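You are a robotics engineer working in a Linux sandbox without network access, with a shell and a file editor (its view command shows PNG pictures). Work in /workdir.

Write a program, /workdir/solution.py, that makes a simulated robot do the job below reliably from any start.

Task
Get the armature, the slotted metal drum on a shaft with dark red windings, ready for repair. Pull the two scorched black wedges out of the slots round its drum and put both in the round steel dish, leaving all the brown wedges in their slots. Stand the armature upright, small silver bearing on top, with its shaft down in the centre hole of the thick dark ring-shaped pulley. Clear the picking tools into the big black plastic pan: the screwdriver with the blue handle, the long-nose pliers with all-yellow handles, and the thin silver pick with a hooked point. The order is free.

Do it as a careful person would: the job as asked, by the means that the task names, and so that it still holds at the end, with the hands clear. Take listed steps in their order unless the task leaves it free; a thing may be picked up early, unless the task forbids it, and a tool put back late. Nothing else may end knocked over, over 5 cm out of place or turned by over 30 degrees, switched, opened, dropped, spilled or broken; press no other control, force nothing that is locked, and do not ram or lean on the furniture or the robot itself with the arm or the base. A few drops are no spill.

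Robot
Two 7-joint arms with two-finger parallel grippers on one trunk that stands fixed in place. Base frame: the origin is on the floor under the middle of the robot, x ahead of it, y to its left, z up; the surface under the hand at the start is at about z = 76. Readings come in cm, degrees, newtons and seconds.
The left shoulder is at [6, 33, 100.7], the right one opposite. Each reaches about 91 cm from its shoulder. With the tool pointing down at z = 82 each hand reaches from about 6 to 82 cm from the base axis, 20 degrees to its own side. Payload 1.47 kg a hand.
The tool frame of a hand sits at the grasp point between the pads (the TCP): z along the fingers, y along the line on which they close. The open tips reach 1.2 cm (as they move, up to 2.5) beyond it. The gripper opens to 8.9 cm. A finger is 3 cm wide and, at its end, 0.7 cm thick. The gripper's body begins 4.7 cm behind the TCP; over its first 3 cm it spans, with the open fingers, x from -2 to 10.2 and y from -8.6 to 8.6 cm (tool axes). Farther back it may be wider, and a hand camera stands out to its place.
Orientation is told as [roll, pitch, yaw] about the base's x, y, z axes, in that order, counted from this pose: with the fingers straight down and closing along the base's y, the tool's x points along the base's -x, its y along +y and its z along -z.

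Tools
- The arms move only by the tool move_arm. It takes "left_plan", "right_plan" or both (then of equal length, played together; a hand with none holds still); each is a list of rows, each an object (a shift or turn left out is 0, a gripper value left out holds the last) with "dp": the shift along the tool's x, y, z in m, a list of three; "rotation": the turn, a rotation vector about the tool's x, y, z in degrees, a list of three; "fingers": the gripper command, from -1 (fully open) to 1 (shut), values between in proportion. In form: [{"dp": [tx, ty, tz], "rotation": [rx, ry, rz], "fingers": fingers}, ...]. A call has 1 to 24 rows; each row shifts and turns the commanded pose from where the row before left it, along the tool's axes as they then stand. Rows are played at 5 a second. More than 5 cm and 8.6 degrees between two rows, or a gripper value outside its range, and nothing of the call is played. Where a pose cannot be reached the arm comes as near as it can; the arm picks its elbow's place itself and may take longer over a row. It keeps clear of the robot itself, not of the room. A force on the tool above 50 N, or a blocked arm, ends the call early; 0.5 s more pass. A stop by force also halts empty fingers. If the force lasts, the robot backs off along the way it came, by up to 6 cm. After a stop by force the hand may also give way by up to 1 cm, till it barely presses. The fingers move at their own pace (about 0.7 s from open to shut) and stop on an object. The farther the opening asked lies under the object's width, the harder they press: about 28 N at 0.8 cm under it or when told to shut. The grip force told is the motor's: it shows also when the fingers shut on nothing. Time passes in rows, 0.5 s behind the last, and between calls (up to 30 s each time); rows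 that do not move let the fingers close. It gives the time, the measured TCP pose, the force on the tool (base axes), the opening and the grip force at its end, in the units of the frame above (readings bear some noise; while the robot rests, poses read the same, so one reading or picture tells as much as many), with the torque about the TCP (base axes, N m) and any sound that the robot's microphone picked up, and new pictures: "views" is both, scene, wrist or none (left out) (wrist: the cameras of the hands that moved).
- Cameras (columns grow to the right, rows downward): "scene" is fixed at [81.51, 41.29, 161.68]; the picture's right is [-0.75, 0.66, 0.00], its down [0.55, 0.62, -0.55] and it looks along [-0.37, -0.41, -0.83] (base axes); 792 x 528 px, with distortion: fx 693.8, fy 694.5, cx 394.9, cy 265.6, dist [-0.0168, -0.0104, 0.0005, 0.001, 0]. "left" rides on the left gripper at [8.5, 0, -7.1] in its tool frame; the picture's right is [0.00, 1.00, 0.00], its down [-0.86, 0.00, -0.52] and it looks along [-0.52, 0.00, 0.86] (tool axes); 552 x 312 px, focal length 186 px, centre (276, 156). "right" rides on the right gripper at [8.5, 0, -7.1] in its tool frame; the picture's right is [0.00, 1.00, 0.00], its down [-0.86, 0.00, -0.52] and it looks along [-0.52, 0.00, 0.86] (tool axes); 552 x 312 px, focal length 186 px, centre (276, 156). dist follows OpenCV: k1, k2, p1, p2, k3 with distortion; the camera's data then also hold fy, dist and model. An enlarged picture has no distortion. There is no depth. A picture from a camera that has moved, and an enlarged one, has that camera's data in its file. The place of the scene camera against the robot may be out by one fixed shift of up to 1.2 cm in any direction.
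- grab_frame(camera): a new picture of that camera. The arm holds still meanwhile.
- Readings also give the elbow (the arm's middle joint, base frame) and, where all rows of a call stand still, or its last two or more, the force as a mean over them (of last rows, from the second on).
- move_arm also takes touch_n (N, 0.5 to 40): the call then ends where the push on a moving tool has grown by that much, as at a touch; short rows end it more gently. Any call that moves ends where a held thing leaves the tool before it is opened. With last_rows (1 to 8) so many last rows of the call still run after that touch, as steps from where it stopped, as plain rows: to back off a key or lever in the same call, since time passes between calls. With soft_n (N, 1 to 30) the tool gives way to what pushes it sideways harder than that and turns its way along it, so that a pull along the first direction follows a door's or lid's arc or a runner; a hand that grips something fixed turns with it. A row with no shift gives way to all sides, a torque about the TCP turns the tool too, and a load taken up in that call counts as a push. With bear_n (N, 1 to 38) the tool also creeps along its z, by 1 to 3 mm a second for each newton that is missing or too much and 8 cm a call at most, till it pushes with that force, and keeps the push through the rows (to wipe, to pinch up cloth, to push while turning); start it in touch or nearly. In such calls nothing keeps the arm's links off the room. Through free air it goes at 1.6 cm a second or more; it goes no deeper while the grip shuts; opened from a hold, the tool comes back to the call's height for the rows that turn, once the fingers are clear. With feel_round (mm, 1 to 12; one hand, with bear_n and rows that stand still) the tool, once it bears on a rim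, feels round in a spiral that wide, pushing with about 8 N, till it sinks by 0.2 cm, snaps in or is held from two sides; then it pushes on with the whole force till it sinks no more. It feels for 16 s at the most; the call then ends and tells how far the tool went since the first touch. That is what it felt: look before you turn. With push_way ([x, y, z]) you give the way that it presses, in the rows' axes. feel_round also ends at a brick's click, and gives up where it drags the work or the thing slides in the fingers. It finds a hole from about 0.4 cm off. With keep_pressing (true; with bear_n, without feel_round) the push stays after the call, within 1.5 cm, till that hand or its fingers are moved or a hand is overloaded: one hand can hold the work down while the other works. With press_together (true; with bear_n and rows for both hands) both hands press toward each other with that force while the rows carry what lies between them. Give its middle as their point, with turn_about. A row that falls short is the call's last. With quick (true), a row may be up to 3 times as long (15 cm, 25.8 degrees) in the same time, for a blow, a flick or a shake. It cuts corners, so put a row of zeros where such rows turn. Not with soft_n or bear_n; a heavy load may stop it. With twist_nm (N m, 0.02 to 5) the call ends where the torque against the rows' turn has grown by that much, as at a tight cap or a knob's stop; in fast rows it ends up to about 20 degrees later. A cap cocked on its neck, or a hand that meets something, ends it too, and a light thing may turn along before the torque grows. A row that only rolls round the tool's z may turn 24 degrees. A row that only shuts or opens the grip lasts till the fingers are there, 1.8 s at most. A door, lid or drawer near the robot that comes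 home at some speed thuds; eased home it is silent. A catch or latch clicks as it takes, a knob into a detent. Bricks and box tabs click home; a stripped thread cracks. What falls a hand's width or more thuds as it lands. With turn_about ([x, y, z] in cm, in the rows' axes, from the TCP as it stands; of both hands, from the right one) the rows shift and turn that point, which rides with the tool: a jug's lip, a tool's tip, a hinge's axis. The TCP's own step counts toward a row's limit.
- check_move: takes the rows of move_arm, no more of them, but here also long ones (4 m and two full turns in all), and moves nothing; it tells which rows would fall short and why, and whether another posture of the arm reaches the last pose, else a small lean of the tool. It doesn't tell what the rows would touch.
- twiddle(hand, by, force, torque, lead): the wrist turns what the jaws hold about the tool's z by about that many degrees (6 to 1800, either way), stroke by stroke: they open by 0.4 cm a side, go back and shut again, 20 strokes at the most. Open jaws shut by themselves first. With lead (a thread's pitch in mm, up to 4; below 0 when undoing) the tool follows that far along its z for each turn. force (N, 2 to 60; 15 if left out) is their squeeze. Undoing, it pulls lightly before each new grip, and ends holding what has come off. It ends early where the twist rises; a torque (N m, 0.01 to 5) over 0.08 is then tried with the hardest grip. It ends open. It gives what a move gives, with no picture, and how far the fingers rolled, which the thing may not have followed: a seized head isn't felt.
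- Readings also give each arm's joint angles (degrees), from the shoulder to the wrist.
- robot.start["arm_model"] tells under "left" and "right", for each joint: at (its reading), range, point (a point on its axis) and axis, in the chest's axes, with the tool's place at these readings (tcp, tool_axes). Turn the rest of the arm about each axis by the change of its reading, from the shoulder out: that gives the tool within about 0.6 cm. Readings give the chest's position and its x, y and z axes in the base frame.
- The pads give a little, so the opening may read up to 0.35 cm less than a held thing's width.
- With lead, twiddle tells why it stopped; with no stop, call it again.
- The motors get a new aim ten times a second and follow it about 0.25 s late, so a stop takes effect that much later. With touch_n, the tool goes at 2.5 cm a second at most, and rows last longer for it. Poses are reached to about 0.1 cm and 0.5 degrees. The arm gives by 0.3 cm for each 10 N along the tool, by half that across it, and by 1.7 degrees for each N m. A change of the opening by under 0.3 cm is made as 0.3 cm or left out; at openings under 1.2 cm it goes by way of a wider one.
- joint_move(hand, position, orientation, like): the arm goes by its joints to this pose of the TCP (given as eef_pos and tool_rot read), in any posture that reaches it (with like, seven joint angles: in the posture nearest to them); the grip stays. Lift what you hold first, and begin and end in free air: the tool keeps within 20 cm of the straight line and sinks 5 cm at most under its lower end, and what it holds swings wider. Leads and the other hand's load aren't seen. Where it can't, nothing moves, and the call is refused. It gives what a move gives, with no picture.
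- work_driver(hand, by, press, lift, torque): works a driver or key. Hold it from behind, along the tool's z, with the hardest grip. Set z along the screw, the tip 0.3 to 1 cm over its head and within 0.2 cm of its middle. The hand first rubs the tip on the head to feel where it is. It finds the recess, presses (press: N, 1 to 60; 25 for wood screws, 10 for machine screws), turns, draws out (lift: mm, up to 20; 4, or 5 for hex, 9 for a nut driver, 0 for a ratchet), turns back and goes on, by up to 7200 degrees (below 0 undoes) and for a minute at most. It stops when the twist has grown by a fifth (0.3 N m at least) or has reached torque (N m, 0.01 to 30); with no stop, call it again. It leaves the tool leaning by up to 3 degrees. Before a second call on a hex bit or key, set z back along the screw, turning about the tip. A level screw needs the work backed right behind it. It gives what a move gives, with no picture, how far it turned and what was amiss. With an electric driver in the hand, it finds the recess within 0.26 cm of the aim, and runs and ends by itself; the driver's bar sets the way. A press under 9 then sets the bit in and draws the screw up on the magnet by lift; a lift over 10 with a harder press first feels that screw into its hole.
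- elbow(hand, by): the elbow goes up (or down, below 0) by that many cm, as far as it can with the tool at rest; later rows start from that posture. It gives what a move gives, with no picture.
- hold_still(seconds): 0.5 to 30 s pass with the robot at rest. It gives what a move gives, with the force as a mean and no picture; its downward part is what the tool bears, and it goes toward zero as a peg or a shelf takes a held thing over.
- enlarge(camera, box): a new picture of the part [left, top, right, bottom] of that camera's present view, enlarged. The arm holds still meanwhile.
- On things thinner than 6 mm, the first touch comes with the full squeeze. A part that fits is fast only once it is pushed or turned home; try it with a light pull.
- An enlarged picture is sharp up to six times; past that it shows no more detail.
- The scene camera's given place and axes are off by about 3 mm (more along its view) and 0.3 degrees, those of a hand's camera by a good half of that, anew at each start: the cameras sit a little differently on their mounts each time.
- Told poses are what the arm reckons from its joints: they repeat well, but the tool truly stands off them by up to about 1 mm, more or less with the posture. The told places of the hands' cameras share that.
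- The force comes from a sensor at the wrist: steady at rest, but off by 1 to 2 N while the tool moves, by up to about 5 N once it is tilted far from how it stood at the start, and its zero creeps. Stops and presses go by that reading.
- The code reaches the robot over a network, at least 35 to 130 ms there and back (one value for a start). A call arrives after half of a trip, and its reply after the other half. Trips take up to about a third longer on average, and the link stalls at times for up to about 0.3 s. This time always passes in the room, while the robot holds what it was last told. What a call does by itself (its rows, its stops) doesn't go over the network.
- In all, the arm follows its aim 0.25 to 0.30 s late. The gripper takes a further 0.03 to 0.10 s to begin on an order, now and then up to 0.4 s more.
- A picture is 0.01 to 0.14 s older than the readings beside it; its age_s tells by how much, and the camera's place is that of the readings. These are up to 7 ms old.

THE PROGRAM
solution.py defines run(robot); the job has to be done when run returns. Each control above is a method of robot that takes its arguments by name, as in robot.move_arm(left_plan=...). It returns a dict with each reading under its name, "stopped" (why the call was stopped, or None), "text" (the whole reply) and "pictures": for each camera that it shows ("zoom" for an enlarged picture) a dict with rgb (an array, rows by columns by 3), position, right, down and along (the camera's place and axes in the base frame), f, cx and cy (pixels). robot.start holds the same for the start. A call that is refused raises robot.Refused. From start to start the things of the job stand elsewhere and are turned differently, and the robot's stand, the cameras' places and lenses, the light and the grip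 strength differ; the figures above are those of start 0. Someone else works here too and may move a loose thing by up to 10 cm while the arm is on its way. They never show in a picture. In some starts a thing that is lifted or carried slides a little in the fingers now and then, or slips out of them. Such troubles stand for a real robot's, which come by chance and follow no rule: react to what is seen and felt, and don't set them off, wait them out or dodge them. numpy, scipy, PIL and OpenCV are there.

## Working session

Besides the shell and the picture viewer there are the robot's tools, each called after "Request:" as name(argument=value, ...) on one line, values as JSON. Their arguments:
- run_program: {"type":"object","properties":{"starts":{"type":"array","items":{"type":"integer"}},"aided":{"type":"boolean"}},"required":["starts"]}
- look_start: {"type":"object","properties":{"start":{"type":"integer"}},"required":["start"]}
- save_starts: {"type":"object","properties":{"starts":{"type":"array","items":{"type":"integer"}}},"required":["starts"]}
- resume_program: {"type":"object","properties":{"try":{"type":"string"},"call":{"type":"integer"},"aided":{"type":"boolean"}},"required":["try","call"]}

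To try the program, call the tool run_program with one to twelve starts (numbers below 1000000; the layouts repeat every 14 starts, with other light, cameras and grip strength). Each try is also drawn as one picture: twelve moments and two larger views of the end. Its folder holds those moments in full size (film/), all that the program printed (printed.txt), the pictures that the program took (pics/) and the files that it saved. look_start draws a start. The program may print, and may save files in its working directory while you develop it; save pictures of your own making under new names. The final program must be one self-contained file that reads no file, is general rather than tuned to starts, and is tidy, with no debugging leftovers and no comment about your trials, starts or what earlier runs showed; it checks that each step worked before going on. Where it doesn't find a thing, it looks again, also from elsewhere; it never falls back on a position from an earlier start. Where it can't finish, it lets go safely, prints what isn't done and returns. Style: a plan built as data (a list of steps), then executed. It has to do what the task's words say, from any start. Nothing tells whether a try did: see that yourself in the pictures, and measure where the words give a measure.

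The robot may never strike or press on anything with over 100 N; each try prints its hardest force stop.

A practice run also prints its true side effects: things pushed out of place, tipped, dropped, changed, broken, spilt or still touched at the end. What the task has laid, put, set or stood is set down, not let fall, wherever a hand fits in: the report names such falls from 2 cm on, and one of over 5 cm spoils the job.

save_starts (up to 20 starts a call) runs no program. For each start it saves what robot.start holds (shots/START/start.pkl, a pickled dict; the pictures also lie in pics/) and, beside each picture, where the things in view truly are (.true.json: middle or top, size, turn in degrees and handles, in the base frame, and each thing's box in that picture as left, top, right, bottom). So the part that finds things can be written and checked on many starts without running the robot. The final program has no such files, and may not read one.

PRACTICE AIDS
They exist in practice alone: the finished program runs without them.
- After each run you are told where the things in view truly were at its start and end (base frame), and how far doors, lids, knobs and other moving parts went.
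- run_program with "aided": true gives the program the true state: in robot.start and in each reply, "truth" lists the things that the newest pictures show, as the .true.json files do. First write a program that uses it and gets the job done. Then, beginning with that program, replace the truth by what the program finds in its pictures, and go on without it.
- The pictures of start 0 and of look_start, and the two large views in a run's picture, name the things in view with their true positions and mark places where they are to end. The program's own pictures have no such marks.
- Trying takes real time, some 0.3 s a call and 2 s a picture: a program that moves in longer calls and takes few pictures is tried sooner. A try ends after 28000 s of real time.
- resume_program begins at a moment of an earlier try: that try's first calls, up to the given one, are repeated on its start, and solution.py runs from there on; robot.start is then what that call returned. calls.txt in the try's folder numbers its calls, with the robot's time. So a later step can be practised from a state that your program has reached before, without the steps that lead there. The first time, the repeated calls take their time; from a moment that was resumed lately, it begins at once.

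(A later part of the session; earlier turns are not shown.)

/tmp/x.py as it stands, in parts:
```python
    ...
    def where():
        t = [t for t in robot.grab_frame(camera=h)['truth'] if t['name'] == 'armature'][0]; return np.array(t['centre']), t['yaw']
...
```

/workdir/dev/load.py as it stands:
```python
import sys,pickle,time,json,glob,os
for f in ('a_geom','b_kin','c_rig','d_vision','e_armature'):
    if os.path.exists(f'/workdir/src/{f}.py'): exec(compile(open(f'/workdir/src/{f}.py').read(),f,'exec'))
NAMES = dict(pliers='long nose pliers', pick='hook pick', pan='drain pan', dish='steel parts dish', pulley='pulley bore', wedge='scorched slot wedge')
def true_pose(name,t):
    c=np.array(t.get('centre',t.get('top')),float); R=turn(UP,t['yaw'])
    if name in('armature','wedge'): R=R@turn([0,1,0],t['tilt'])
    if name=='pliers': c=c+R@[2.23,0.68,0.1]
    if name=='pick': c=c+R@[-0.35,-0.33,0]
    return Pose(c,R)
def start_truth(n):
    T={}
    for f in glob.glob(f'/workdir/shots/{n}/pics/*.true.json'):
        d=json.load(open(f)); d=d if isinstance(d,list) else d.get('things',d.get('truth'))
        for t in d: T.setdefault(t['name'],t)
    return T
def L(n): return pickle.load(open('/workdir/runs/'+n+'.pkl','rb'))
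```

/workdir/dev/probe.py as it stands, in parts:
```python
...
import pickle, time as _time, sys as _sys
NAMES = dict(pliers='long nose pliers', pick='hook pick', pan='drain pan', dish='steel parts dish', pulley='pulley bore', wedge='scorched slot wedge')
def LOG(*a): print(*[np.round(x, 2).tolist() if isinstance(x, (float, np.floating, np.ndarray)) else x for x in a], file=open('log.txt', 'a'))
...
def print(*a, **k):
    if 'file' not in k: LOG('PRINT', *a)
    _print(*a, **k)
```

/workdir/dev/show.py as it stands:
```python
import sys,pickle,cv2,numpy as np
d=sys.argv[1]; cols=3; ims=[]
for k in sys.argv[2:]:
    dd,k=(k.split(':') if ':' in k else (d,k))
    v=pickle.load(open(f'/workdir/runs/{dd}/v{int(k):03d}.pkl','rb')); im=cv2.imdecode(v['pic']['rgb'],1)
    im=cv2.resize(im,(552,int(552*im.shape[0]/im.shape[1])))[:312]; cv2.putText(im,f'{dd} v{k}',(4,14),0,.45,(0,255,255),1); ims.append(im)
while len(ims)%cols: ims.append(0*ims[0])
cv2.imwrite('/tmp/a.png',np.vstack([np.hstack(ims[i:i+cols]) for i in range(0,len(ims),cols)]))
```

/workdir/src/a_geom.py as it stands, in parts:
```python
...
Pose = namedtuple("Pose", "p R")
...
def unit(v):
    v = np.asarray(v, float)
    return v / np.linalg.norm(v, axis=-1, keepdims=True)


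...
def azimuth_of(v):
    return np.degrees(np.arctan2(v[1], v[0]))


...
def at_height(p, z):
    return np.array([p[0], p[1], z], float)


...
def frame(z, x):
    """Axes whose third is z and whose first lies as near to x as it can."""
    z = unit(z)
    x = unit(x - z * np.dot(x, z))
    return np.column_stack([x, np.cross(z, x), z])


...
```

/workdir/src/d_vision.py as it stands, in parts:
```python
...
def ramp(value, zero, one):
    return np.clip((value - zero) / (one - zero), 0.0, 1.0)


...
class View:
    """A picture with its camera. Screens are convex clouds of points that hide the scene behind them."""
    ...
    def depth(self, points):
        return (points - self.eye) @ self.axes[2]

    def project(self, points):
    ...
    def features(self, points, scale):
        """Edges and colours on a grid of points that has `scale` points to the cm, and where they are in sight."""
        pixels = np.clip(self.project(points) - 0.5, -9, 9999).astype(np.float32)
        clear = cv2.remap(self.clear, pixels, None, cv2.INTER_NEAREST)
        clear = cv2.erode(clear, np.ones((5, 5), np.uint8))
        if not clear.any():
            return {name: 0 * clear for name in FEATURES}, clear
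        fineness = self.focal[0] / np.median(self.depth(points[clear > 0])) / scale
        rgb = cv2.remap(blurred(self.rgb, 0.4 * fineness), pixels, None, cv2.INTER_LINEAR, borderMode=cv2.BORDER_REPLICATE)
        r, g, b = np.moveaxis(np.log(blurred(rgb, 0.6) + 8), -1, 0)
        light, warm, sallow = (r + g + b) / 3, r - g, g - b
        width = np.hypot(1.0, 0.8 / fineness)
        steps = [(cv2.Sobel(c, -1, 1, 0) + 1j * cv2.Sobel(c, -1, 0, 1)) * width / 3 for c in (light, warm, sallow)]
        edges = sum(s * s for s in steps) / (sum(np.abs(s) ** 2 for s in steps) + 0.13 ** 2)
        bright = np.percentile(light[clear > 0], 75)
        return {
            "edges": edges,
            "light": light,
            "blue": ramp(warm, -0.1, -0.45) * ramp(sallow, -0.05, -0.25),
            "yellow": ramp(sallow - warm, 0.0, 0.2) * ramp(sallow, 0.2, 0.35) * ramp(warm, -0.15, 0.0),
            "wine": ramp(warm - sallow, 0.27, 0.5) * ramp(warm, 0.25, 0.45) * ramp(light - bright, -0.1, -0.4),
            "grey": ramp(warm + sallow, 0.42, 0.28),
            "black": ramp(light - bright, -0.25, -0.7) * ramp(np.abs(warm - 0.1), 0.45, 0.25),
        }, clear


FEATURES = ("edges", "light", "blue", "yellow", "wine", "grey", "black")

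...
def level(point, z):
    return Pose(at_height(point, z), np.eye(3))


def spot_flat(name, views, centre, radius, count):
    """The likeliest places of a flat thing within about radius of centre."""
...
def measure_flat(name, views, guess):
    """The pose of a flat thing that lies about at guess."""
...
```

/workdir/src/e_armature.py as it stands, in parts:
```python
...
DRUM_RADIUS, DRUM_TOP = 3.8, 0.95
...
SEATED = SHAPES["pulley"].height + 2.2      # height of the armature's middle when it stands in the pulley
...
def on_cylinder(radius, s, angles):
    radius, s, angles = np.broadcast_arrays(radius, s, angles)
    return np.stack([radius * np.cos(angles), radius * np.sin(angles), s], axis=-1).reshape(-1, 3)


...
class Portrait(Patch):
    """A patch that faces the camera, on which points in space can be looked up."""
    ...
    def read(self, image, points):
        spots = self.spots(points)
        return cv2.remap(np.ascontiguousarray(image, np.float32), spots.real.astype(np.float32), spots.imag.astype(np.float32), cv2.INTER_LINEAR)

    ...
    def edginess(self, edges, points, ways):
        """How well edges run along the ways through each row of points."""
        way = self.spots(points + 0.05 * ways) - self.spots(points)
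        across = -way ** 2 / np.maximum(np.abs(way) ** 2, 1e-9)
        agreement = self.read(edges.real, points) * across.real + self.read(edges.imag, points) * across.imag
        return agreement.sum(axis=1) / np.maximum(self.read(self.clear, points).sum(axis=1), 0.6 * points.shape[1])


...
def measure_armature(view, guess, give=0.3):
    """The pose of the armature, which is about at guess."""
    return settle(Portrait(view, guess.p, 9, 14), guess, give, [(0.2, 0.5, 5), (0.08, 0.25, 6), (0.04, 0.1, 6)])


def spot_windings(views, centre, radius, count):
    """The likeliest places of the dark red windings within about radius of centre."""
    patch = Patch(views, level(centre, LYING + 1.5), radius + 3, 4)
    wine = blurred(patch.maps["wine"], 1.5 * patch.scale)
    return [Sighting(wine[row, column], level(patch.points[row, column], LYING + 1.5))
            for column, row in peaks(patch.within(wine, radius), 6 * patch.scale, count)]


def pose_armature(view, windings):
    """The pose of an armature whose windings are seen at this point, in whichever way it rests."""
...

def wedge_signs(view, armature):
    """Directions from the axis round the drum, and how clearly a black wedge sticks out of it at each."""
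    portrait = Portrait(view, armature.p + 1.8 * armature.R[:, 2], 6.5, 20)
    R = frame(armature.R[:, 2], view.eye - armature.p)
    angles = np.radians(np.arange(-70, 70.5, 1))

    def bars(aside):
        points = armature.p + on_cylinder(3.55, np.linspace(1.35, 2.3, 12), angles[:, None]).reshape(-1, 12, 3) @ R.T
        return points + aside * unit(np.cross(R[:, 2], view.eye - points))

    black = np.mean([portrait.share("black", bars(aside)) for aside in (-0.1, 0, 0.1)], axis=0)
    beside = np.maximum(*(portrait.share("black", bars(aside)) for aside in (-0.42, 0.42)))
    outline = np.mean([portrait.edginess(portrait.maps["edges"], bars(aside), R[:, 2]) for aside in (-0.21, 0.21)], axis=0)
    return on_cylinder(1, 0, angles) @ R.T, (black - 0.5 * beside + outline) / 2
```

View /workdir/start0/pics/000_scene.png

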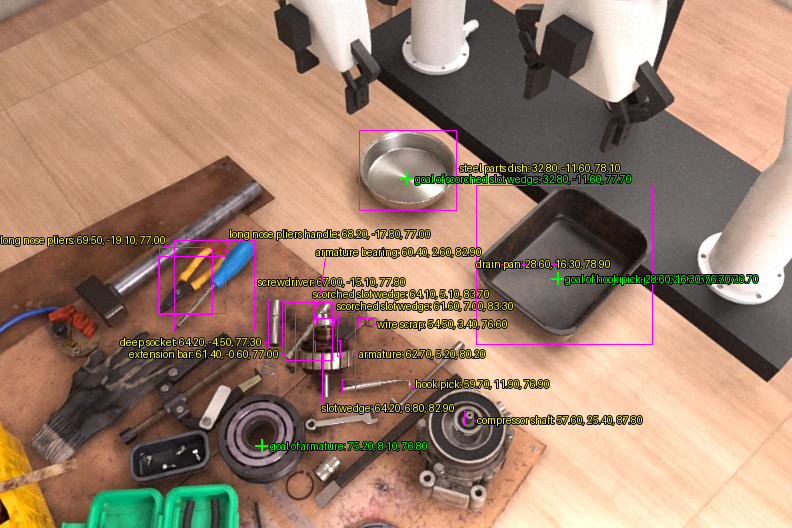

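```bash
cd /workdir; python3 dev/show.py 009_start0 11 12 14 21 23 26 27 28 52; cat runs/009_start10/log.txt | cut -c1-150 | head -120
```

```text
SURVEY 0
  v5 pulley 0.91 err [-0.17, 0.06] 0
  v6 armature 0.3 err [19.31, -27.99, -0.18] 100.3
  v8 armature 0.29 err [19.27, -27.98, -0.15] 100.5
  v9 armature 0.56 err [0.01, 0.21, -0.35] 3.7
  v10 armature_at 0.58 err [0.09, 0.19, -0.39] 2.9
  signs [(-17, 0.59), (36, 0.58), (63, 0.56), (-54, 0.25)] true [-17, 35]
ROUTE armature left (None, 45, True, 168) t 58
  v11 armature_at 0.63 err [0.34, 0.1, -0.37] 2.1
  feel left 0.15
  clasp left 7.56
  STOP stopped in row 6 (left hand): the held thing left the tool; the commanded pose is now the 
PRINT Setback on the way to 'the armature stands upright in the pulley': the armature slipped out of the fingers.
   ~ armature [67.7, 10.2, 80.2] -132.0 -> [66.5, 12.9, 80.2] -98.0 53
  v12 armature 0.59 err [0.12, 0.11, -0.24] 54.0
  v13 armature_at 0.59 err [0.03, 0.08, -0.25] 54.1
  signs [(39, 0.49), (70, 0.39), (-60, 0.18), (-44, 0.17)] true [39, 92]
  v14 armature_at 0.42 err [-0.0, -0.83, -0.23] 53.8
  signs [(35, 0.62), (70, 0.6), (-67, 0.39), (6, -0.0)] true [35, 88]
ROUTE armature left (None, 37, True, 172) t 91
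  v15 armature_at 0.69 err [0.17, -0.1, -0.02] 54.8
  clasp left 7.56
   ~ armature [66.5, 12.9, 80.2] -98.0 -> [68.0, 13.8, 87.3] 62.0 1
  v16 armature_at 0.69 err [0.0, 0.03, 0.01] 1.3
  v17 pulley 0.85 err [-0.08, 0.06] 0
  STOP stopped in row 16 (left hand): the force on the tool changed by as much as was asked; the 
  lower armature 4.78 of 6.3
   ~ armature [68.1, 13.8, 87.3] 62.0 -> [80.1, 13.1, 82.3] 62.0 0
  v18 armature 0.76 err [-0.07, 0.1, 0.08] 1.5
  v19 armature 0.75 err [-0.08, 0.06, 0.05] 1.4
  v20 armature_at 0.48 err [-0.26, -0.26, -0.03] 2.4
  signs [(50, 0.8), (-4, 0.2), (-41, 0.12), (22, 0.09)] true [-1, 52]
  v21 dish 0.83 err [0.01, -0.05] 0
ROUTE armature left (220, 45, True, -49) t 142
  v22 armature_at 0.71 err [-0.11, -0.05, 0.08] 1.2
  feel left 0.15
  clasp left 7.59
   ~ armature [80.1, 13.1, 82.3] 62.0 -> [71.5, 5.1, 87.0] 13.0 1
  v23 armature_at 0.74 err [-0.04, 0.13, -0.08] 2.0
  v24 pulley 0.86 err [-0.08, 0.06] 0
  STOP stopped in row 17 (left hand): the force on the tool changed by as much as was asked; the 
  lower armature 4.96 of 6.3
   ~ armature [71.5, 5.2, 87.0] 13.0 -> [80.1, 13.1, 82.3] 13.0 0
  v25 armature 0.76 err [-0.08, 0.04, 0.11] 1.6
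  v26 armature_at 0.49 err [-0.32, -0.14, -0.05] 3.0
  signs [(-46, 0.69), (55, 0.3), (1, 0.21), (-14, 0.08)] true [-48, 5]
ROUTE pull right (45, 0) t 186
  v27 armature_at 0.58 err [-0.46, 0.06, -0.17] 3.6
  signs [(47, 0.81), (-3, 0.28), (-36, 0.06), (18, 0.03)] true [-3, 50]
PRINT Setback on the way to 'one scorched wedge lies in the dish': the wedge is not where it seemed to be.
  v28 armature 0.76 err [-0.17, -0.02, 0.07] 0.9
  v29 armature_at 0.5 err [-0.25, -0.23, -0.02] 2.4
  signs [(-45, 0.7), (43, 0.34), (7, 0.26), (-14, -0.01)] true [-47, 6]
ROUTE pull right (54, 0) t 216
  v30 armature_at 0.57 err [-0.25, 0.06, -0.2] 1.9
  signs [(47, 0.89), (-6, 0.26), (21, 0.11), (-34, 0.09)] true [-3, 50]
PRINT Setback on the way to 'one scorched wedge lies in the dish': the wedge is not where it seemed to be.
  v31 armature 0.74 err [-0.17, 0.0, 0.09] 0.6
  v32 armature_at 0.49 err [-0.29, -0.29, -0.01] 2.7
  signs [(-46, 0.73), (42, 0.35), (7, 0.26), (-70, -0.0)] true [-47, 6]
ROUTE pull right (45, 0) t 244
  v33 armature_at 0.59 err [-0.48, 0.06, -0.12] 3.6
  signs [(47, 0.78), (-2, 0.33), (-35, 0.09), (-70, -0.05)] true [-2, 51]
PRINT Setback on the way to 'one scorched wedge lies in the dish': the wedge is not where it seemed to be.
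  v34 armature 0.75 err [-0.19, 0.01, 0.12] 0.8
  v35 armature_at 0.5 err [-0.29, -0.25, 0.02] 2.3
  signs [(-45, 0.72), (43, 0.35), (7, 0.2), (27, -0.01)] true [-47, 6]
ROUTE pull right (62, 0) t 271
  v36 armature_at 0.54 err [-0.39, 0.04, -0.2] 5.0
  signs [(47, 0.89), (-6, 0.32), (21, 0.1), (-47, 0.06)] true [-3, 50]
PRINT Setback on the way to 'one scorched wedge lies in the dish': the wedge is not where it seemed to be.
  v37 armature 0.75 err [-0.19, 0.01, 0.09] 0.2
  v38 armature_at 0.5 err [-0.3, -0.3, 0.04] 2.6
  signs [(-46, 0.72), (43, 0.35), (7, 0.25), (27, 0.05)] true [-47, 6]
ROUTE pull right (54, 0) t 302
  v39 armature_at 0.56 err [-0.24, 0.03, -0.19] 1.7
  signs [(47, 0.84), (-3, 0.35), (-37, 0.07), (-70, -0.04)] true [-3, 51]
PRINT Setback on the way to 'both scorched wedges lie in the dish': the wedge is not where it seemed to be.
  v40 armature 0.74 err [-0.17, 0.05, -0.01] 0.8
  v41 armature_at 0.5 err [-0.17, -0.2, -0.11] 2.3
  signs [(-47, 0.7), (54, 0.35), (5, 0.26), (-70, 0.02)] true [-48, 6]
ROUTE pull right (45, 0) t 330
  v42 armature_at 0.58 err [-0.33, 0.05, -0.17] 2.0
  signs [(48, 0.86), (-2, 0.37), (-32, 0.09), (-70, -0.09)] true [-2, 51]
PRINT Setback on the way to 'both scorched wedges lie in the dish': the wedge is not where it seemed to be.
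  v43 armature 0.75 err [-0.13, 0.0, -0.0] 1.0
  v44 armature_at 0.5 err [-0.25, -0.2, -0.09] 2.7
  signs [(-46, 0.7), (55, 0.33), (7, 0.26)] true [-47, 6]
ROUTE pull right (62, 0) t 357
  v45 armature_at 0.54 err [-0.31, 0.04, -0.26] 5.1
  signs [(47, 0.88), (-5, 0.33), (22, 0.08), (-46, 0.07)] true [-2, 51]
PRINT Setback on the way to 'both scorched wedges lie in the dish': the wedge is not where it seemed to be.
  v46 armature 0.76 err [-0.14, 0.0, 0.01] 0.9
  v47 armature_at 0.5 err [-0.23, -0.21, -0.09] 2.7
  signs [(-45, 0.7), (55, 0.33), (6, 0.22), (-14, 0.04)] true [-47, 6]
ROUTE pull right (54, 0) t 387
  v48 armature_at 0.57 err [-0.16, 0.07, -0.27] 2.2
  signs [(47, 0.88), (-5, 0.25), (-33, 0.17), (18, 0.07)] true [-3, 51]
PRINT Setback on the way to 'both scorched wedges lie in the dish': the wedge is not where it seemed to be.
  v49 armature 0.75 err [-0.13, -0.01, 0.0] 1.0
  v50 armature_at 0.51 err [-0.24, -0.25, -0.07] 2.5
  signs [(-45, 0.67), (42, 0.36), (7, 0.29), (-14, -0.03)] true [-47, 7]
ROUTE pull right (45, 0) t 414
  v51 armature_at 0.59 err [-0.3, 0.08, -0.15] 1.8
  signs [(47, 0.86), (-3, 0.29), (-34, 0.15), (-70, -0.04)] true [-4, 50]
PRINT Setback on the way to 'both scorched wedges lie in the dish': the wedge is not where it seemed to be.
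  v52 pick 0.55 err [-33.17, 34.39] 69
  v53 pan 0.95 err [0.02, -0.13] 1
  v54 pan 0.95 err [0.02, -0.13] 1
ROUTE pick left (0, 0, 0, -87) t 445
  v55 pick 0.46 err [-35.73, 32.34] 64
  v57 pick 0.4 err [-44.37, 28.15] -51
  v58 pick 0.49 err [-48.21, 33.71] -155
  v59 pick 0.53 err [-36.25, 24.05] 161
  v60 pick 0.5 err [-29.66, 34.22] 173
  v62 pick 0.54 err [-37.61, 39.69] -51
  v63 pick 0.59 err [-32.83, 29.43] 69
PRINT Setback on the way to 'the pick lies in the pan': the pick has been moved.
  v64 pick 0.52 err [-34.71, 30.46] -100
  v66 pick 0.51 err [-38.55, 15.33] -51
```

View /tmp/a.png

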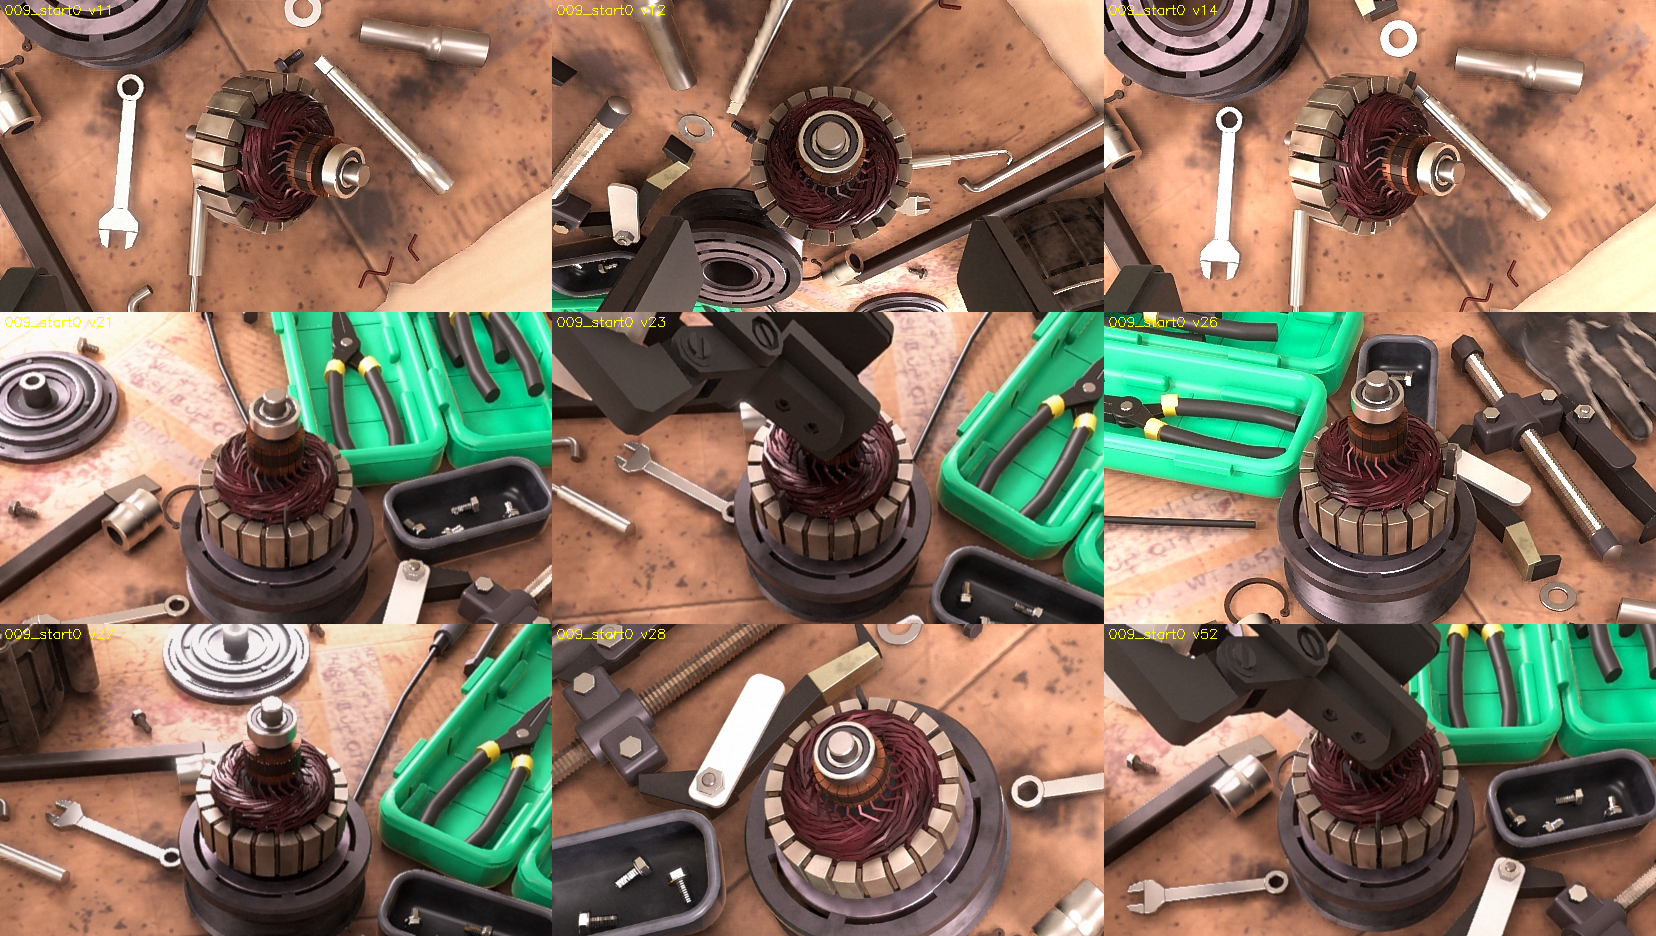

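```bash
cd /workdir; cat > dev/wv.py <<'E'
exec(open('/workdir/dev/load.py').read())
def load(run,n):
    v=pickle.load(open(f'/workdir/runs/{run}/v{n:03d}.pkl','rb')); p=dict(v['pic']); p['rgb']=cv2.imdecode(p['rgb'],1)[...,::-1]
    return View(p,v['screens']),v
def true_arm(v):
    t=v['truth']['armature']; c=np.array(t['centre'],float)
    b=v['truth'].get('armature bearing')
    ax=unit(np.array(b['centre'])-c) if b and abs(np.linalg.norm(np.array(b['centre'])-c)-4.35)<0.4 else true_pose('armature',t).R[:,2]
    return Pose(c,frame(ax,[1,0.1,0]))
E
cat > /tmp/t.py <<'E'
exec(open('/workdir/dev/wv.py').read())
rows=[]
for run,n in [('009_start0',k) for k in (11,14,21,23,26,27,52,62)]+[('009_start10',k) for k in (10,14,20,26,27,30,33,36)]:
    view,v=load(run,n); a=measure_armature(view,true_arm(v)).pose
    R=frame(a.R[:,2],view.eye-a.p)
    ang=np.radians(np.arange(-80,80.1,0.33)); s=np.arange(3.2,-1.6,-0.03)
    P=a.p+on_cylinder(3.65,s[:,None],ang[None,:]).reshape(len(s),len(ang),3)@R.T
    px=(view.project(P)-0.5).astype(np.float32)
    im=cv2.remap(view.rgb,px,None,cv2.INTER_CUBIC).clip(0,255)
    im=(255*(im/255)**0.7).astype(np.uint8)[...,::-1].copy()
    for w in v['wedges']:
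        d=np.array(w['centre'])-v['truth']['armature']['centre']
        if np.linalg.norm(d)<4.5:
            x=int((azimuth_of(d@R)+80)/0.33); cv2.line(im,(x,0),(x,10),(0,255,0),2)
    cv2.putText(im,f'{run[9:]} v{n}',(2,150),0,.45,(0,255,255),1)
    rows.append(im)
while len(rows)%3: rows.append(0*rows[0])
cv2.imwrite('/tmp/a.png',np.vstack([np.hstack(rows[i:i+3]) for i in range(0,len(rows),3)]))
E
python3 /tmp/t.py
```

```text
(no output)
```

View /tmp/a.png

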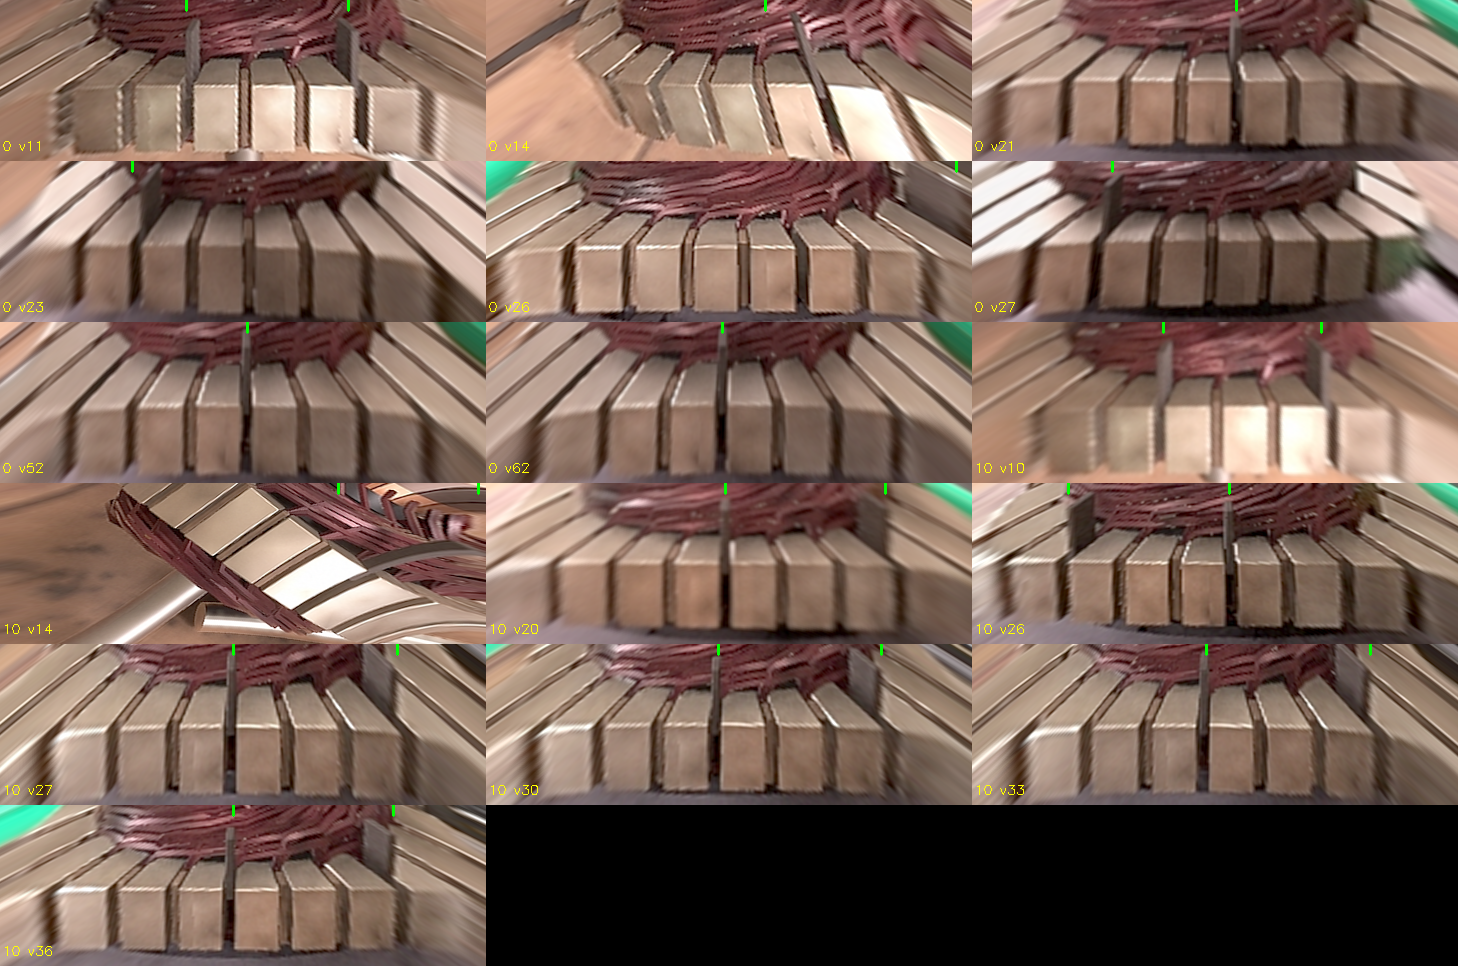

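```bash
cd /workdir; cat > dev/wset.py <<'E'
# cache of (view, fitted armature, true wedge directions) for the wedge detector
exec(open('/workdir/dev/wv.py').read())
F='/workdir/runs/wset.pkl'
S=pickle.load(open(F,'rb')) if os.path.exists(F) else {}
for f in sorted(glob.glob('/workdir/runs/*/v[0-9][0-9][0-9].pkl')):
    run,n=f.split('/')[-2],int(f[-7:-4])
    if (run,n) in S: continue
    v=pickle.load(open(f,'rb')); S[run,n]=None
    if not isinstance(v,dict) or not any(c.startswith('wedges_from') for c in v.get('ctx',[])) or 'armature' not in v['truth']: continue
    view,v=load(run,n); c=np.array(v['truth']['armature']['centre'])
    if v['truth']['armature']['tilt']<10: s=measure_armature(view,level(c,SEATED))
    else: s=pose_armature(view,spot_windings([view],c,5,1)[0].pose.p)
    ws=[unit(np.cross(s.pose.R[:,2],np.cross(np.array(w['centre'])-c,s.pose.R[:,2]))) for w in v['wedges'] if 3.2<np.linalg.norm(np.array(w['centre'])-c)<4.3]
    if s.score>0.33: S[run,n]=(tuple(s.pose),ws,s.score)
pickle.dump(S,open(F,'wb')); print(sum(x is not None for x in S.values()))
E
python3 dev/wset.py
cat > /tmp/t.py <<'E'
exec(open('/workdir/dev/wv.py').read())
S={k:x for k,x in pickle.load(open('/workdir/runs/wset.pkl','rb')).items() if x}
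def cues(view,a):
    R=frame(a.R[:,2],view.eye-a.p)
    P=Portrait(view,a.p+1.0*a.R[:,2],5,26)
    deg=np.arange(-64,64.5,1); ang=np.radians(deg)
    def bars(r,lo,hi,aside=0,dang=0):
        pts=a.p+on_cylinder(r,np.linspace(lo,hi,12),ang[:,None]+np.radians(dang)).reshape(-1,12,3)@R.T
        return pts+np.reshape(aside,(-1,1,1))*unit(np.cross(R[:,2],view.eye-pts))
    L=P.maps['light']
    rd=lambda im,pts:P.read(im,pts)
    groove=np.minimum(rd(L,bars(3.8,-0.8,0.6,0,5)).mean(1),rd(L,bars(3.8,-0.8,0.6,0,-5)).mean(1))-rd(L,bars(3.8,-0.8,0.6)).mean(1)
    top=np.median(rd(L,bars(3.45,0.95,0.95)))
    half=0.1*np.abs(np.cos(ang*1.15))+0.22*np.abs(np.sin(ang*1.15))
    W=P.maps['red']
    ins=[bars(3.5,1.45,2.25,k*half) for k in(-.4,0,.4)]
    li=np.mean([rd(L,p) for p in ins],0); wi=np.mean([rd(W,p) for p in ins],0)
    con=[]
    for k in(-1,1):
        p=bars(3.5,1.45,2.25,k*(half+0.14)); con.append((rd(L,p)-li,rd(W,p)-wi))
    outline=[P.edginess(P.maps['edges'],bars(3.5,1.3,2.3,k*(half+0.02)),R[:,2]) for k in(-1,1)]
    return deg,R,dict(groove=groove,dl=(li-top).mean(1),wi=wi.mean(1),sl=li.std(1),cw=np.minimum(con[0][1].mean(1),con[1][1].mean(1)),o=np.mean(outline,0),omin=np.min(outline,0),
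       c=np.minimum(*[np.minimum(1,np.maximum(c[0]/0.5,c[1]/0.25)).clip(-1,1).mean(1) for c in con]))
FEATURES=FEATURES+('red',)
src=open('/workdir/src/d_vision.py').read().replace('"light": light,','"light": light, "red": warm-sallow,').replace('"grey", "black")','"grey", "black", "red")'); exec(src); exec(open('/workdir/src/e_armature.py').read())
out=[]
for (run,n),(pose,ws,sc) in S.items():
    view,v=load(run,n); a=Pose(*pose)
    if np.linalg.norm(view.eye-a.p)>60: continue
    deg,R,C=cues(view,a); tw=[azimuth_of(w@R) for w in ws]
    g=C['groove']; slots=[i for i in range(3,len(g)-3) if g[i]==g[max(0,i-9):i+10].max()]
    for i in slots:
        js=range(i-2,i+3); j=max(js,key=lambda j:C['c'][j]+C['o'][j])
        out.append((any(abs(t-deg[i])<9 for t in tw),run,n,deg[i],*[round(float(C[k][j if k!='groove' else i]),2) for k in C]))
print(list(C))
pickle.dump(out,open('/tmp/o.pkl','wb'))
pos=[o for o in out if o[0]]; neg=[o for o in out if not o[0]]
print(len(pos),len(neg))
for o in sorted(pos,key=lambda o:o[-1]+o[-3])[:14]: print(o)
print()
for o in sorted(neg,key=lambda o:-o[-1]-o[-3])[:14]: print(o)
E
python3 /tmp/t.py
```

```text
57
['groove', 'dl', 'wi', 'sl', 'cw', 'o', 'omin', 'c']
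66 291
(True, '009_start0', 39, np.float64(-32.0), 1.3, -0.63, 0.44, 0.26, -0.12, -0.02, -0.33, 0.69)
(True, '009_start10', 20, np.float64(-1.0), 2.05, -0.85, 0.24, 0.08, 0.14, 0.17, 0.05, 0.61)
(True, '009_start0', 11, np.float64(-16.0), 0.87, -0.05, 0.14, 0.05, 0.39, 0.17, 0.03, 0.81)
(True, '009_start0', 14, np.float64(12.0), 1.44, 0.02, 0.22, 0.11, 0.18, 0.2, 0.11, 0.79)
(True, '009_start10', 30, np.float64(-4.0), 1.81, -0.91, 0.62, 0.1, -0.43, 0.39, -0.02, 0.64)
(True, '009_start0', 35, np.float64(-36.0), 1.55, -1.24, 0.19, 0.07, 0.05, 0.06, -0.25, 0.99)
(True, '009_start10', 47, np.float64(5.0), 1.27, -0.56, 0.19, 0.06, 0.29, 0.27, 0.17, 0.79)
(True, '009_start10', 50, np.float64(5.0), 1.52, -0.76, 0.16, 0.07, 0.28, 0.31, -0.11, 0.75)
(True, '009_start0', 41, np.float64(6.0), 1.53, -0.8, 0.16, 0.08, 0.26, 0.34, 0.13, 0.74)
(True, '009_start0', 56, np.float64(-35.0), 1.3, -1.25, 0.18, 0.06, 0.09, 0.09, -0.36, 0.99)
(True, '009_start10', 13, np.float64(39.0), 1.03, -0.46, 0.31, 0.04, 0.0, 0.16, -0.34, 0.92)
(True, '009_start10', 36, np.float64(-4.0), 1.79, -0.63, 0.19, 0.16, 0.36, 0.27, 0.18, 0.81)
(True, '009_start10', 27, np.float64(-4.0), 1.54, -0.81, 0.17, 0.1, 0.08, 0.35, 0.23, 0.76)
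(True, '009_start0', 21, np.float64(6.0), 1.47, -0.66, 0.18, 0.09, 0.28, 0.33, 0.14, 0.78)

(False, '009_start0', 30, np.float64(43.0), 0.96, -0.9, 0.37, 0.42, -0.29, 0.54, 0.44, 0.89)
(False, '009_start0', 33, np.float64(41.0), 0.95, -0.92, 0.39, 0.38, -0.31, 0.51, 0.45, 0.87)
(False, '009_start0', 49, np.float64(42.0), 1.08, -0.88, 0.37, 0.43, -0.31, 0.52, 0.41, 0.84)
(False, '009_start0', 38, np.float64(43.0), 0.97, -0.89, 0.34, 0.44, -0.26, 0.46, 0.25, 0.86)
(False, '009_start0', 41, np.float64(41.0), 0.97, -0.91, 0.4, 0.36, -0.34, 0.43, 0.42, 0.89)
(False, '009_start10', 50, np.float64(42.0), 0.79, -0.92, 0.37, 0.38, -0.31, 0.47, 0.35, 0.84)
(False, '009_start0', 54, np.float64(41.0), 1.02, -0.94, 0.41, 0.34, -0.34, 0.41, 0.36, 0.89)
(False, '009_start10', 35, np.float64(42.0), 0.76, -0.89, 0.39, 0.36, -0.34, 0.44, 0.29, 0.86)
(False, '009_start0', 44, np.float64(41.0), 1.13, -0.96, 0.4, 0.38, -0.33, 0.4, 0.37, 0.88)
(False, '009_start0', 21, np.float64(42.0), 1.03, -0.92, 0.37, 0.41, -0.29, 0.38, 0.32, 0.89)
(False, '009_start10', 29, np.float64(42.0), 0.82, -0.93, 0.37, 0.35, -0.31, 0.41, 0.39, 0.86)
(False, '009_start0', 60, np.float64(43.0), 0.78, -0.95, 0.43, 0.26, -0.35, 0.38, 0.34, 0.88)
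(False, '009_start0', 25, np.float64(42.0), 1.01, -0.86, 0.38, 0.39, -0.3, 0.41, 0.4, 0.84)
(False, '009_start10', 26, np.float64(41.0), 0.91, -0.96, 0.4, 0.34, -0.36, 0.35, 0.33, 0.88)
```

```bash
cd /workdir; cat > /tmp/u.py <<'E'
import pickle,numpy as np
out=pickle.load(open('/tmp/o.pkl','rb'))
X=np.array([o[4:] for o in out]); y=np.array([o[0] for o in out]); A=np.array([o[3] for o in out])
g,dl,wi,sl,cw,o,omin,c=X.T
for name,s in dict(a=c-1.5*sl+0.5*o,b=c-2*sl,d=c-2*sl+0.5*o,e=c-2*sl+0.5*o-0.5*wi).items():
    print(name,np.sort(s[y])[:6].round(2),np.sort(s[~y])[::-1][:6].round(2))
s=c-2*sl+0.5*o
for i in np.argsort(np.where(y,s,9))[:5]: print(out[i],s[i])
for i in np.argsort(np.where(~y,-s,9))[:6]: print(out[i],s[i])
E
python3 /tmp/u.py
```

```text
a [0.29 0.57 0.68 0.7  0.72 0.72] [0.68 0.65 0.64 0.62 0.62 0.58]
b [0.17 0.42 0.44 0.45 0.48 0.49] [0.5  0.43 0.41 0.39 0.39 0.37]
d [0.16 0.53 0.62 0.62 0.64 0.67] [0.55 0.55 0.53 0.5  0.48 0.46]
e [-0.06  0.32  0.41  0.53  0.54  0.56] [0.4  0.34 0.31 0.3  0.3  0.28]
(True, '009_start0', 39, np.float64(-32.0), 1.3, -0.63, 0.44, 0.26, -0.12, -0.02, -0.33, 0.69) 0.15999999999999992
(True, '009_start10', 20, np.float64(-1.0), 2.05, -0.85, 0.24, 0.08, 0.14, 0.17, 0.05, 0.61) 0.5349999999999999
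(True, '009_start10', 45, np.float64(-3.0), 1.68, -0.61, 0.18, 0.19, 0.34, 0.41, 0.4, 0.8) 0.625
(True, '009_start10', 36, np.float64(-4.0), 1.79, -0.63, 0.19, 0.16, 0.36, 0.27, 0.18, 0.81) 0.625
(True, '009_start10', 30, np.float64(-4.0), 1.81, -0.91, 0.62, 0.1, -0.43, 0.39, -0.02, 0.64) 0.635
(False, '009_start0', 14, np.float64(47.0), 0.93, -0.33, 0.56, 0.17, -0.49, 0.49, 0.34, 0.65) 0.5549999999999999
(False, '009_start0', 60, np.float64(43.0), 0.78, -0.95, 0.43, 0.26, -0.35, 0.38, 0.34, 0.88) 0.55
(False, '009_start0', 50, np.float64(42.0), 0.89, -0.99, 0.47, 0.24, -0.33, 0.28, 0.16, 0.87) 0.53
(False, '009_start0', 26, np.float64(42.0), 0.83, -0.96, 0.44, 0.24, -0.26, 0.34, 0.26, 0.81) 0.5000000000000001
(False, '009_start0', 55, np.float64(42.0), 1.01, -0.94, 0.4, 0.27, -0.31, 0.35, 0.22, 0.85) 0.48499999999999993
(False, '009_start10', 38, np.float64(42.0), 0.8, -0.73, 0.33, 0.24, -0.27, 0.39, 0.37, 0.75) 0.465
```

```bash
cd /workdir; python3 - <<'E'
import re
p='src/d_vision.py'; s=open(p).read()
s=s.replace('''            "light": light,
''','''            "light": light,
            "red": warm - sallow,
''').replace('FEATURES = ("edges", "light", "blue"','FEATURES = ("edges", "light", "red", "blue"')
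open(p,'w').write(s)
p='src/e_armature.py'; s=open(p).read()
i=s.index('def wedge_signs')
s=s[:i]+'''def wedge_signs(view, armature):
    """Directions from the axis to the slots that face the camera, and how clearly a wedge sticks out of each.

    A scorched wedge shows as an even, colourless bar against the red windings or the bright end of the drum."""
    portrait = Portrait(view, armature.p + armature.R[:, 2], 5, 26)
    R = frame(armature.R[:, 2], view.eye - armature.p)
    angles = np.radians(np.arange(-62, 62.5))

    def bars(radius, low, high, aside=0.0):
        """Lightness and redness along lines parallel to the axis, one for each angle."""
        points = armature.p + on_cylinder(radius, np.linspace(low, high, 12), angles[:, None]).reshape(-1, 12, 3) @ R.T
        points += np.reshape(aside, (-1, 1, 1)) * unit(np.cross(R[:, 2], view.eye - points))
        return np.array([portrait.read(portrait.maps[name], points) for name in ("light", "red")])

    flank = bars(DRUM_RADIUS, -0.8, 0.6)
    groove = np.minimum(np.roll(flank[0], 5, axis=0), np.roll(flank[0], -5, axis=0)).mean(axis=1) - flank[0].mean(axis=1)
    slots = [k for k in range(5, len(angles) - 5) if groove[k] >= max(0.15, groove[max(5, k - 9):min(k + 10, len(angles) - 5)].max())]
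    steel, windings = np.median(flank[1]), np.median(bars(2.6, 1.8, 1.8)[1])
    half_width = 0.1 * np.abs(np.cos(1.15 * angles)) + 0.22 * np.abs(np.sin(1.15 * angles))
    light, red = np.mean([bars(3.5, 1.45, 2.25, k * half_width) for k in (-0.4, 0, 0.4)], axis=0)
    plain = (ramp((red - steel) / max(0.2, windings - steel), 0.7, 0.35)
             * ramp(np.abs(light - np.median(light, axis=1, keepdims=True)), 0.35, 0.15))
    beside = [bars(3.5, 1.45, 2.25, k * (half_width + 0.14)) for k in (-1, 1)]
    signs = np.min([(plain * ramp(np.maximum((other[0] - light) / 0.5, (other[1] - red) / 0.25), 0, 1)).mean(axis=1)
                    for other in beside], axis=0)
    return on_cylinder(1, 0, angles[slots]) @ R.T, np.array([signs[k - 3:k + 4].max() for k in slots])
'''
open(p,'w').write(s)
E
cat > dev/weval.py <<'E'
exec(open('/workdir/dev/wv.py').read())
S={k:x for k,x in pickle.load(open('/workdir/runs/wset.pkl','rb')).items() if x}
pos,neg,missed=[],[],[]
for (run,n),(pose,ws,sc) in S.items():
    if len(sys.argv)>1 and not run.startswith(tuple(sys.argv[1:])): continue
    view,v=load(run,n); a=Pose(*pose)
    if np.linalg.norm(view.eye-a.p)>60: continue
    d,sg=wedge_signs(view,a); R=frame(a.R[:,2],view.eye-a.p); tw=[azimuth_of(w@R) for w in ws]
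    an=[azimuth_of(x@R) for x in d]
    for x,s in zip(an,sg):
        e=min([t-x for t in tw],key=abs,default=99)
        (pos if abs(e)<9 else neg).append((round(float(s),2),run,n,round(x),round(e)))
    missed+=[(run,n,round(t)) for t in tw if abs(t)<50 and not any(abs(t-x)<9 for x in an)]
print(len(pos),len(neg),'missed',missed); print('POS',*sorted(pos)[:10],sep='\n'); print('NEG',*sorted(neg)[::-1][:8],sep='\n')
print('angle err',np.percentile([p[-1] for p in pos],[0,10,50,90,100]))
E
python3 dev/weval.py
```

```text
66 271 missed []
POS
(0.34, '009_start0', 39, -32, -1)
(0.62, '009_start10', 20, -1, 0)
(0.64, '009_start10', 36, -4, 1)
(0.65, '009_start0', 59, 7, 2)
(0.72, '009_start0', 41, 6, 1)
(0.73, '009_start10', 50, 5, 2)
(0.74, '009_start0', 38, 6, 2)
(0.76, '009_start0', 14, 12, -3)
(0.76, '009_start0', 21, 6, 1)
(0.76, '009_start10', 45, -3, 1)
NEG
(0.75, '009_start0', 51, 57, -88)
(0.73, '009_start0', 61, 50, -82)
(0.69, '009_start0', 35, 49, -81)
(0.69, '009_start0', 31, -51, 16)
(0.67, '009_start0', 26, -49, 124)
(0.66, '009_start0', 50, -49, 127)
(0.65, '009_start0', 27, 48, -82)
(0.63, '009_start0', 62, -39, 37)
angle err [-3. -1.  1.  2.  4.]
```

```bash
cd /workdir; sed -i 's/        (pos if abs(e)<9 else neg)/        if abs(x)<=LIM: (pos if abs(e)<9 else neg)/; s/^pos,neg,missed=/LIM=float(os.environ.get("LIM",99)); pos,neg,missed=/' dev/weval.py; LIM=37 python3 dev/weval.py;  LIM=30 python3 dev/weval.py | grep -A4 NEG; python3 dev/show.py 009_start0 51 62 39 61 31 35; python3 - <<'E'
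import cv2,pickle,numpy as np
ims=[]
for n in (51,62,39):
    v=pickle.load(open(f'/workdir/runs/009_start0/v{n:03d}.pkl','rb')); im=cv2.imdecode(v['pic']['rgb'],1); print(im.shape,v['pic']['f'])
    ims.append(cv2.resize(im[70:270,176:376],None,fx=2.7,fy=2.7,interpolation=cv2.INTER_CUBIC))
cv2.imwrite('/tmp/a.png',np.hstack(ims))
E
```

```text
46 168 missed []
POS
(0.34, '009_start0', 39, -32, -1)
(0.62, '009_start10', 20, -1, 0)
(0.64, '009_start10', 36, -4, 1)
(0.65, '009_start0', 59, 7, 2)
(0.72, '009_start0', 41, 6, 1)
(0.73, '009_start10', 50, 5, 2)
(0.74, '009_start0', 38, 6, 2)
(0.76, '009_start0', 14, 12, -3)
(0.76, '009_start0', 21, 6, 1)
(0.76, '009_start10', 45, -3, 1)
NEG
(0.6, '009_start0', 62, 33, -35)
(0.53, '009_start0', 52, 37, -35)
(0.52, '009_start10', 27, -23, 20)
(0.51, '009_start10', 42, -22, 20)
(0.48, '009_start0', 52, -35, 37)
(0.43, '009_start10', 33, -23, 20)
(0.39, '009_start0', 33, -13, 20)
(0.38, '009_start10', 51, -23, 19)
angle err [-3.  -1.5  1.   2.5  4. ]
NEG
(0.52, '009_start10', 27, -23, 20)
(0.51, '009_start10', 42, -22, 20)
(0.43, '009_start10', 33, -23, 20)
(0.39, '009_start0', 33, -13, 20)
(312, 552, 3) 749.2
(312, 552, 3) 456.8
(312, 552, 3) 496.1
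```

View /tmp/a.png

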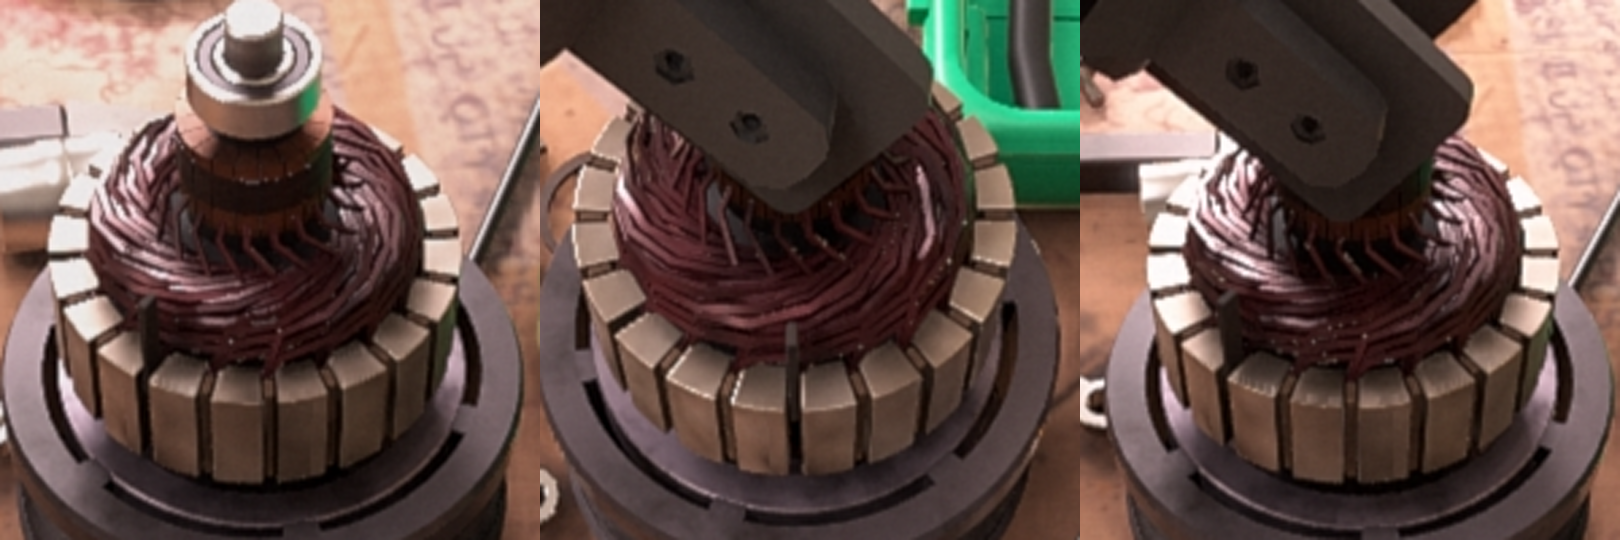

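```bash
cd /workdir; cat > /tmp/t.py <<'E'
exec(open('/workdir/dev/wv.py').read())
ims=[]
def crop(view,pose,txt):
    t=np.arange(-6.5,7.5,1/22); u=np.arange(-2.2,2.2,1/22)
    P=pose.p+t[None,:,None]*pose.R[:,0]+u[:,None,None]*pose.R[:,1]
    im=cv2.remap(view.rgb,(view.project(P)-0.5).astype(np.float32),None,cv2.INTER_CUBIC).clip(0,255).astype(np.uint8)[...,::-1].copy()
    cv2.putText(im,txt,(2,12),0,.4,(0,255,255),1); ims.append(im)
for run in ('009_start0','009_start10'):
  k=j=0
  for f in sorted(glob.glob(f'/workdir/runs/{run}/v*.pkl')):
    n=int(f[-7:-4]); view,v=load(run,n)
    if 'hook pick' in v['truth']:
        tp=true_pose('pick',v['truth']['hook pick']); tp=Pose(at_height(tp.p,76.9),tp.R)
        px=view.project(tp.p+np.array([[-4],[5]])*tp.R[:,0])
        if (px>0).all() and (px<view.rgb.shape[1::-1]).all() and view.depth(tp.p)>5 and (k:=k+1)%3==1:
            s=measure_flat('pick',[view],tp); crop(view,s.pose,f'T {run[9:]} v{n} {s.score:.2f} res {view.focal[0]/view.depth(tp.p):.0f}')
    if any(c=='examine:pick' for c in v['ctx']) and (j:=j+1)%2:
        c=view.eye+view.axes[2]*(76.9-view.eye[2])/view.axes[2][2]
        d=np.array([(276-view.centre[0])/view.focal[0],(156-view.centre[1])/view.focal[1],1])@view.axes; c=view.eye+d*(76.9-view.eye[2])/d[2]
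        s=measure_flat('pick',[view],spot_flat('pick',[view],c,3,1)[0].pose); crop(view,s.pose,f'F {run[9:]} v{n} {s.score:.2f}')
print(len(ims)); ims=ims[:45]
while len(ims)%5: ims.append(0*ims[0])
cv2.imwrite('/tmp/a.png',np.vstack([np.hstack(ims[i:i+5]) for i in range(0,len(ims),5)]))
E
python3 /tmp/t.py
```

```text
28
```

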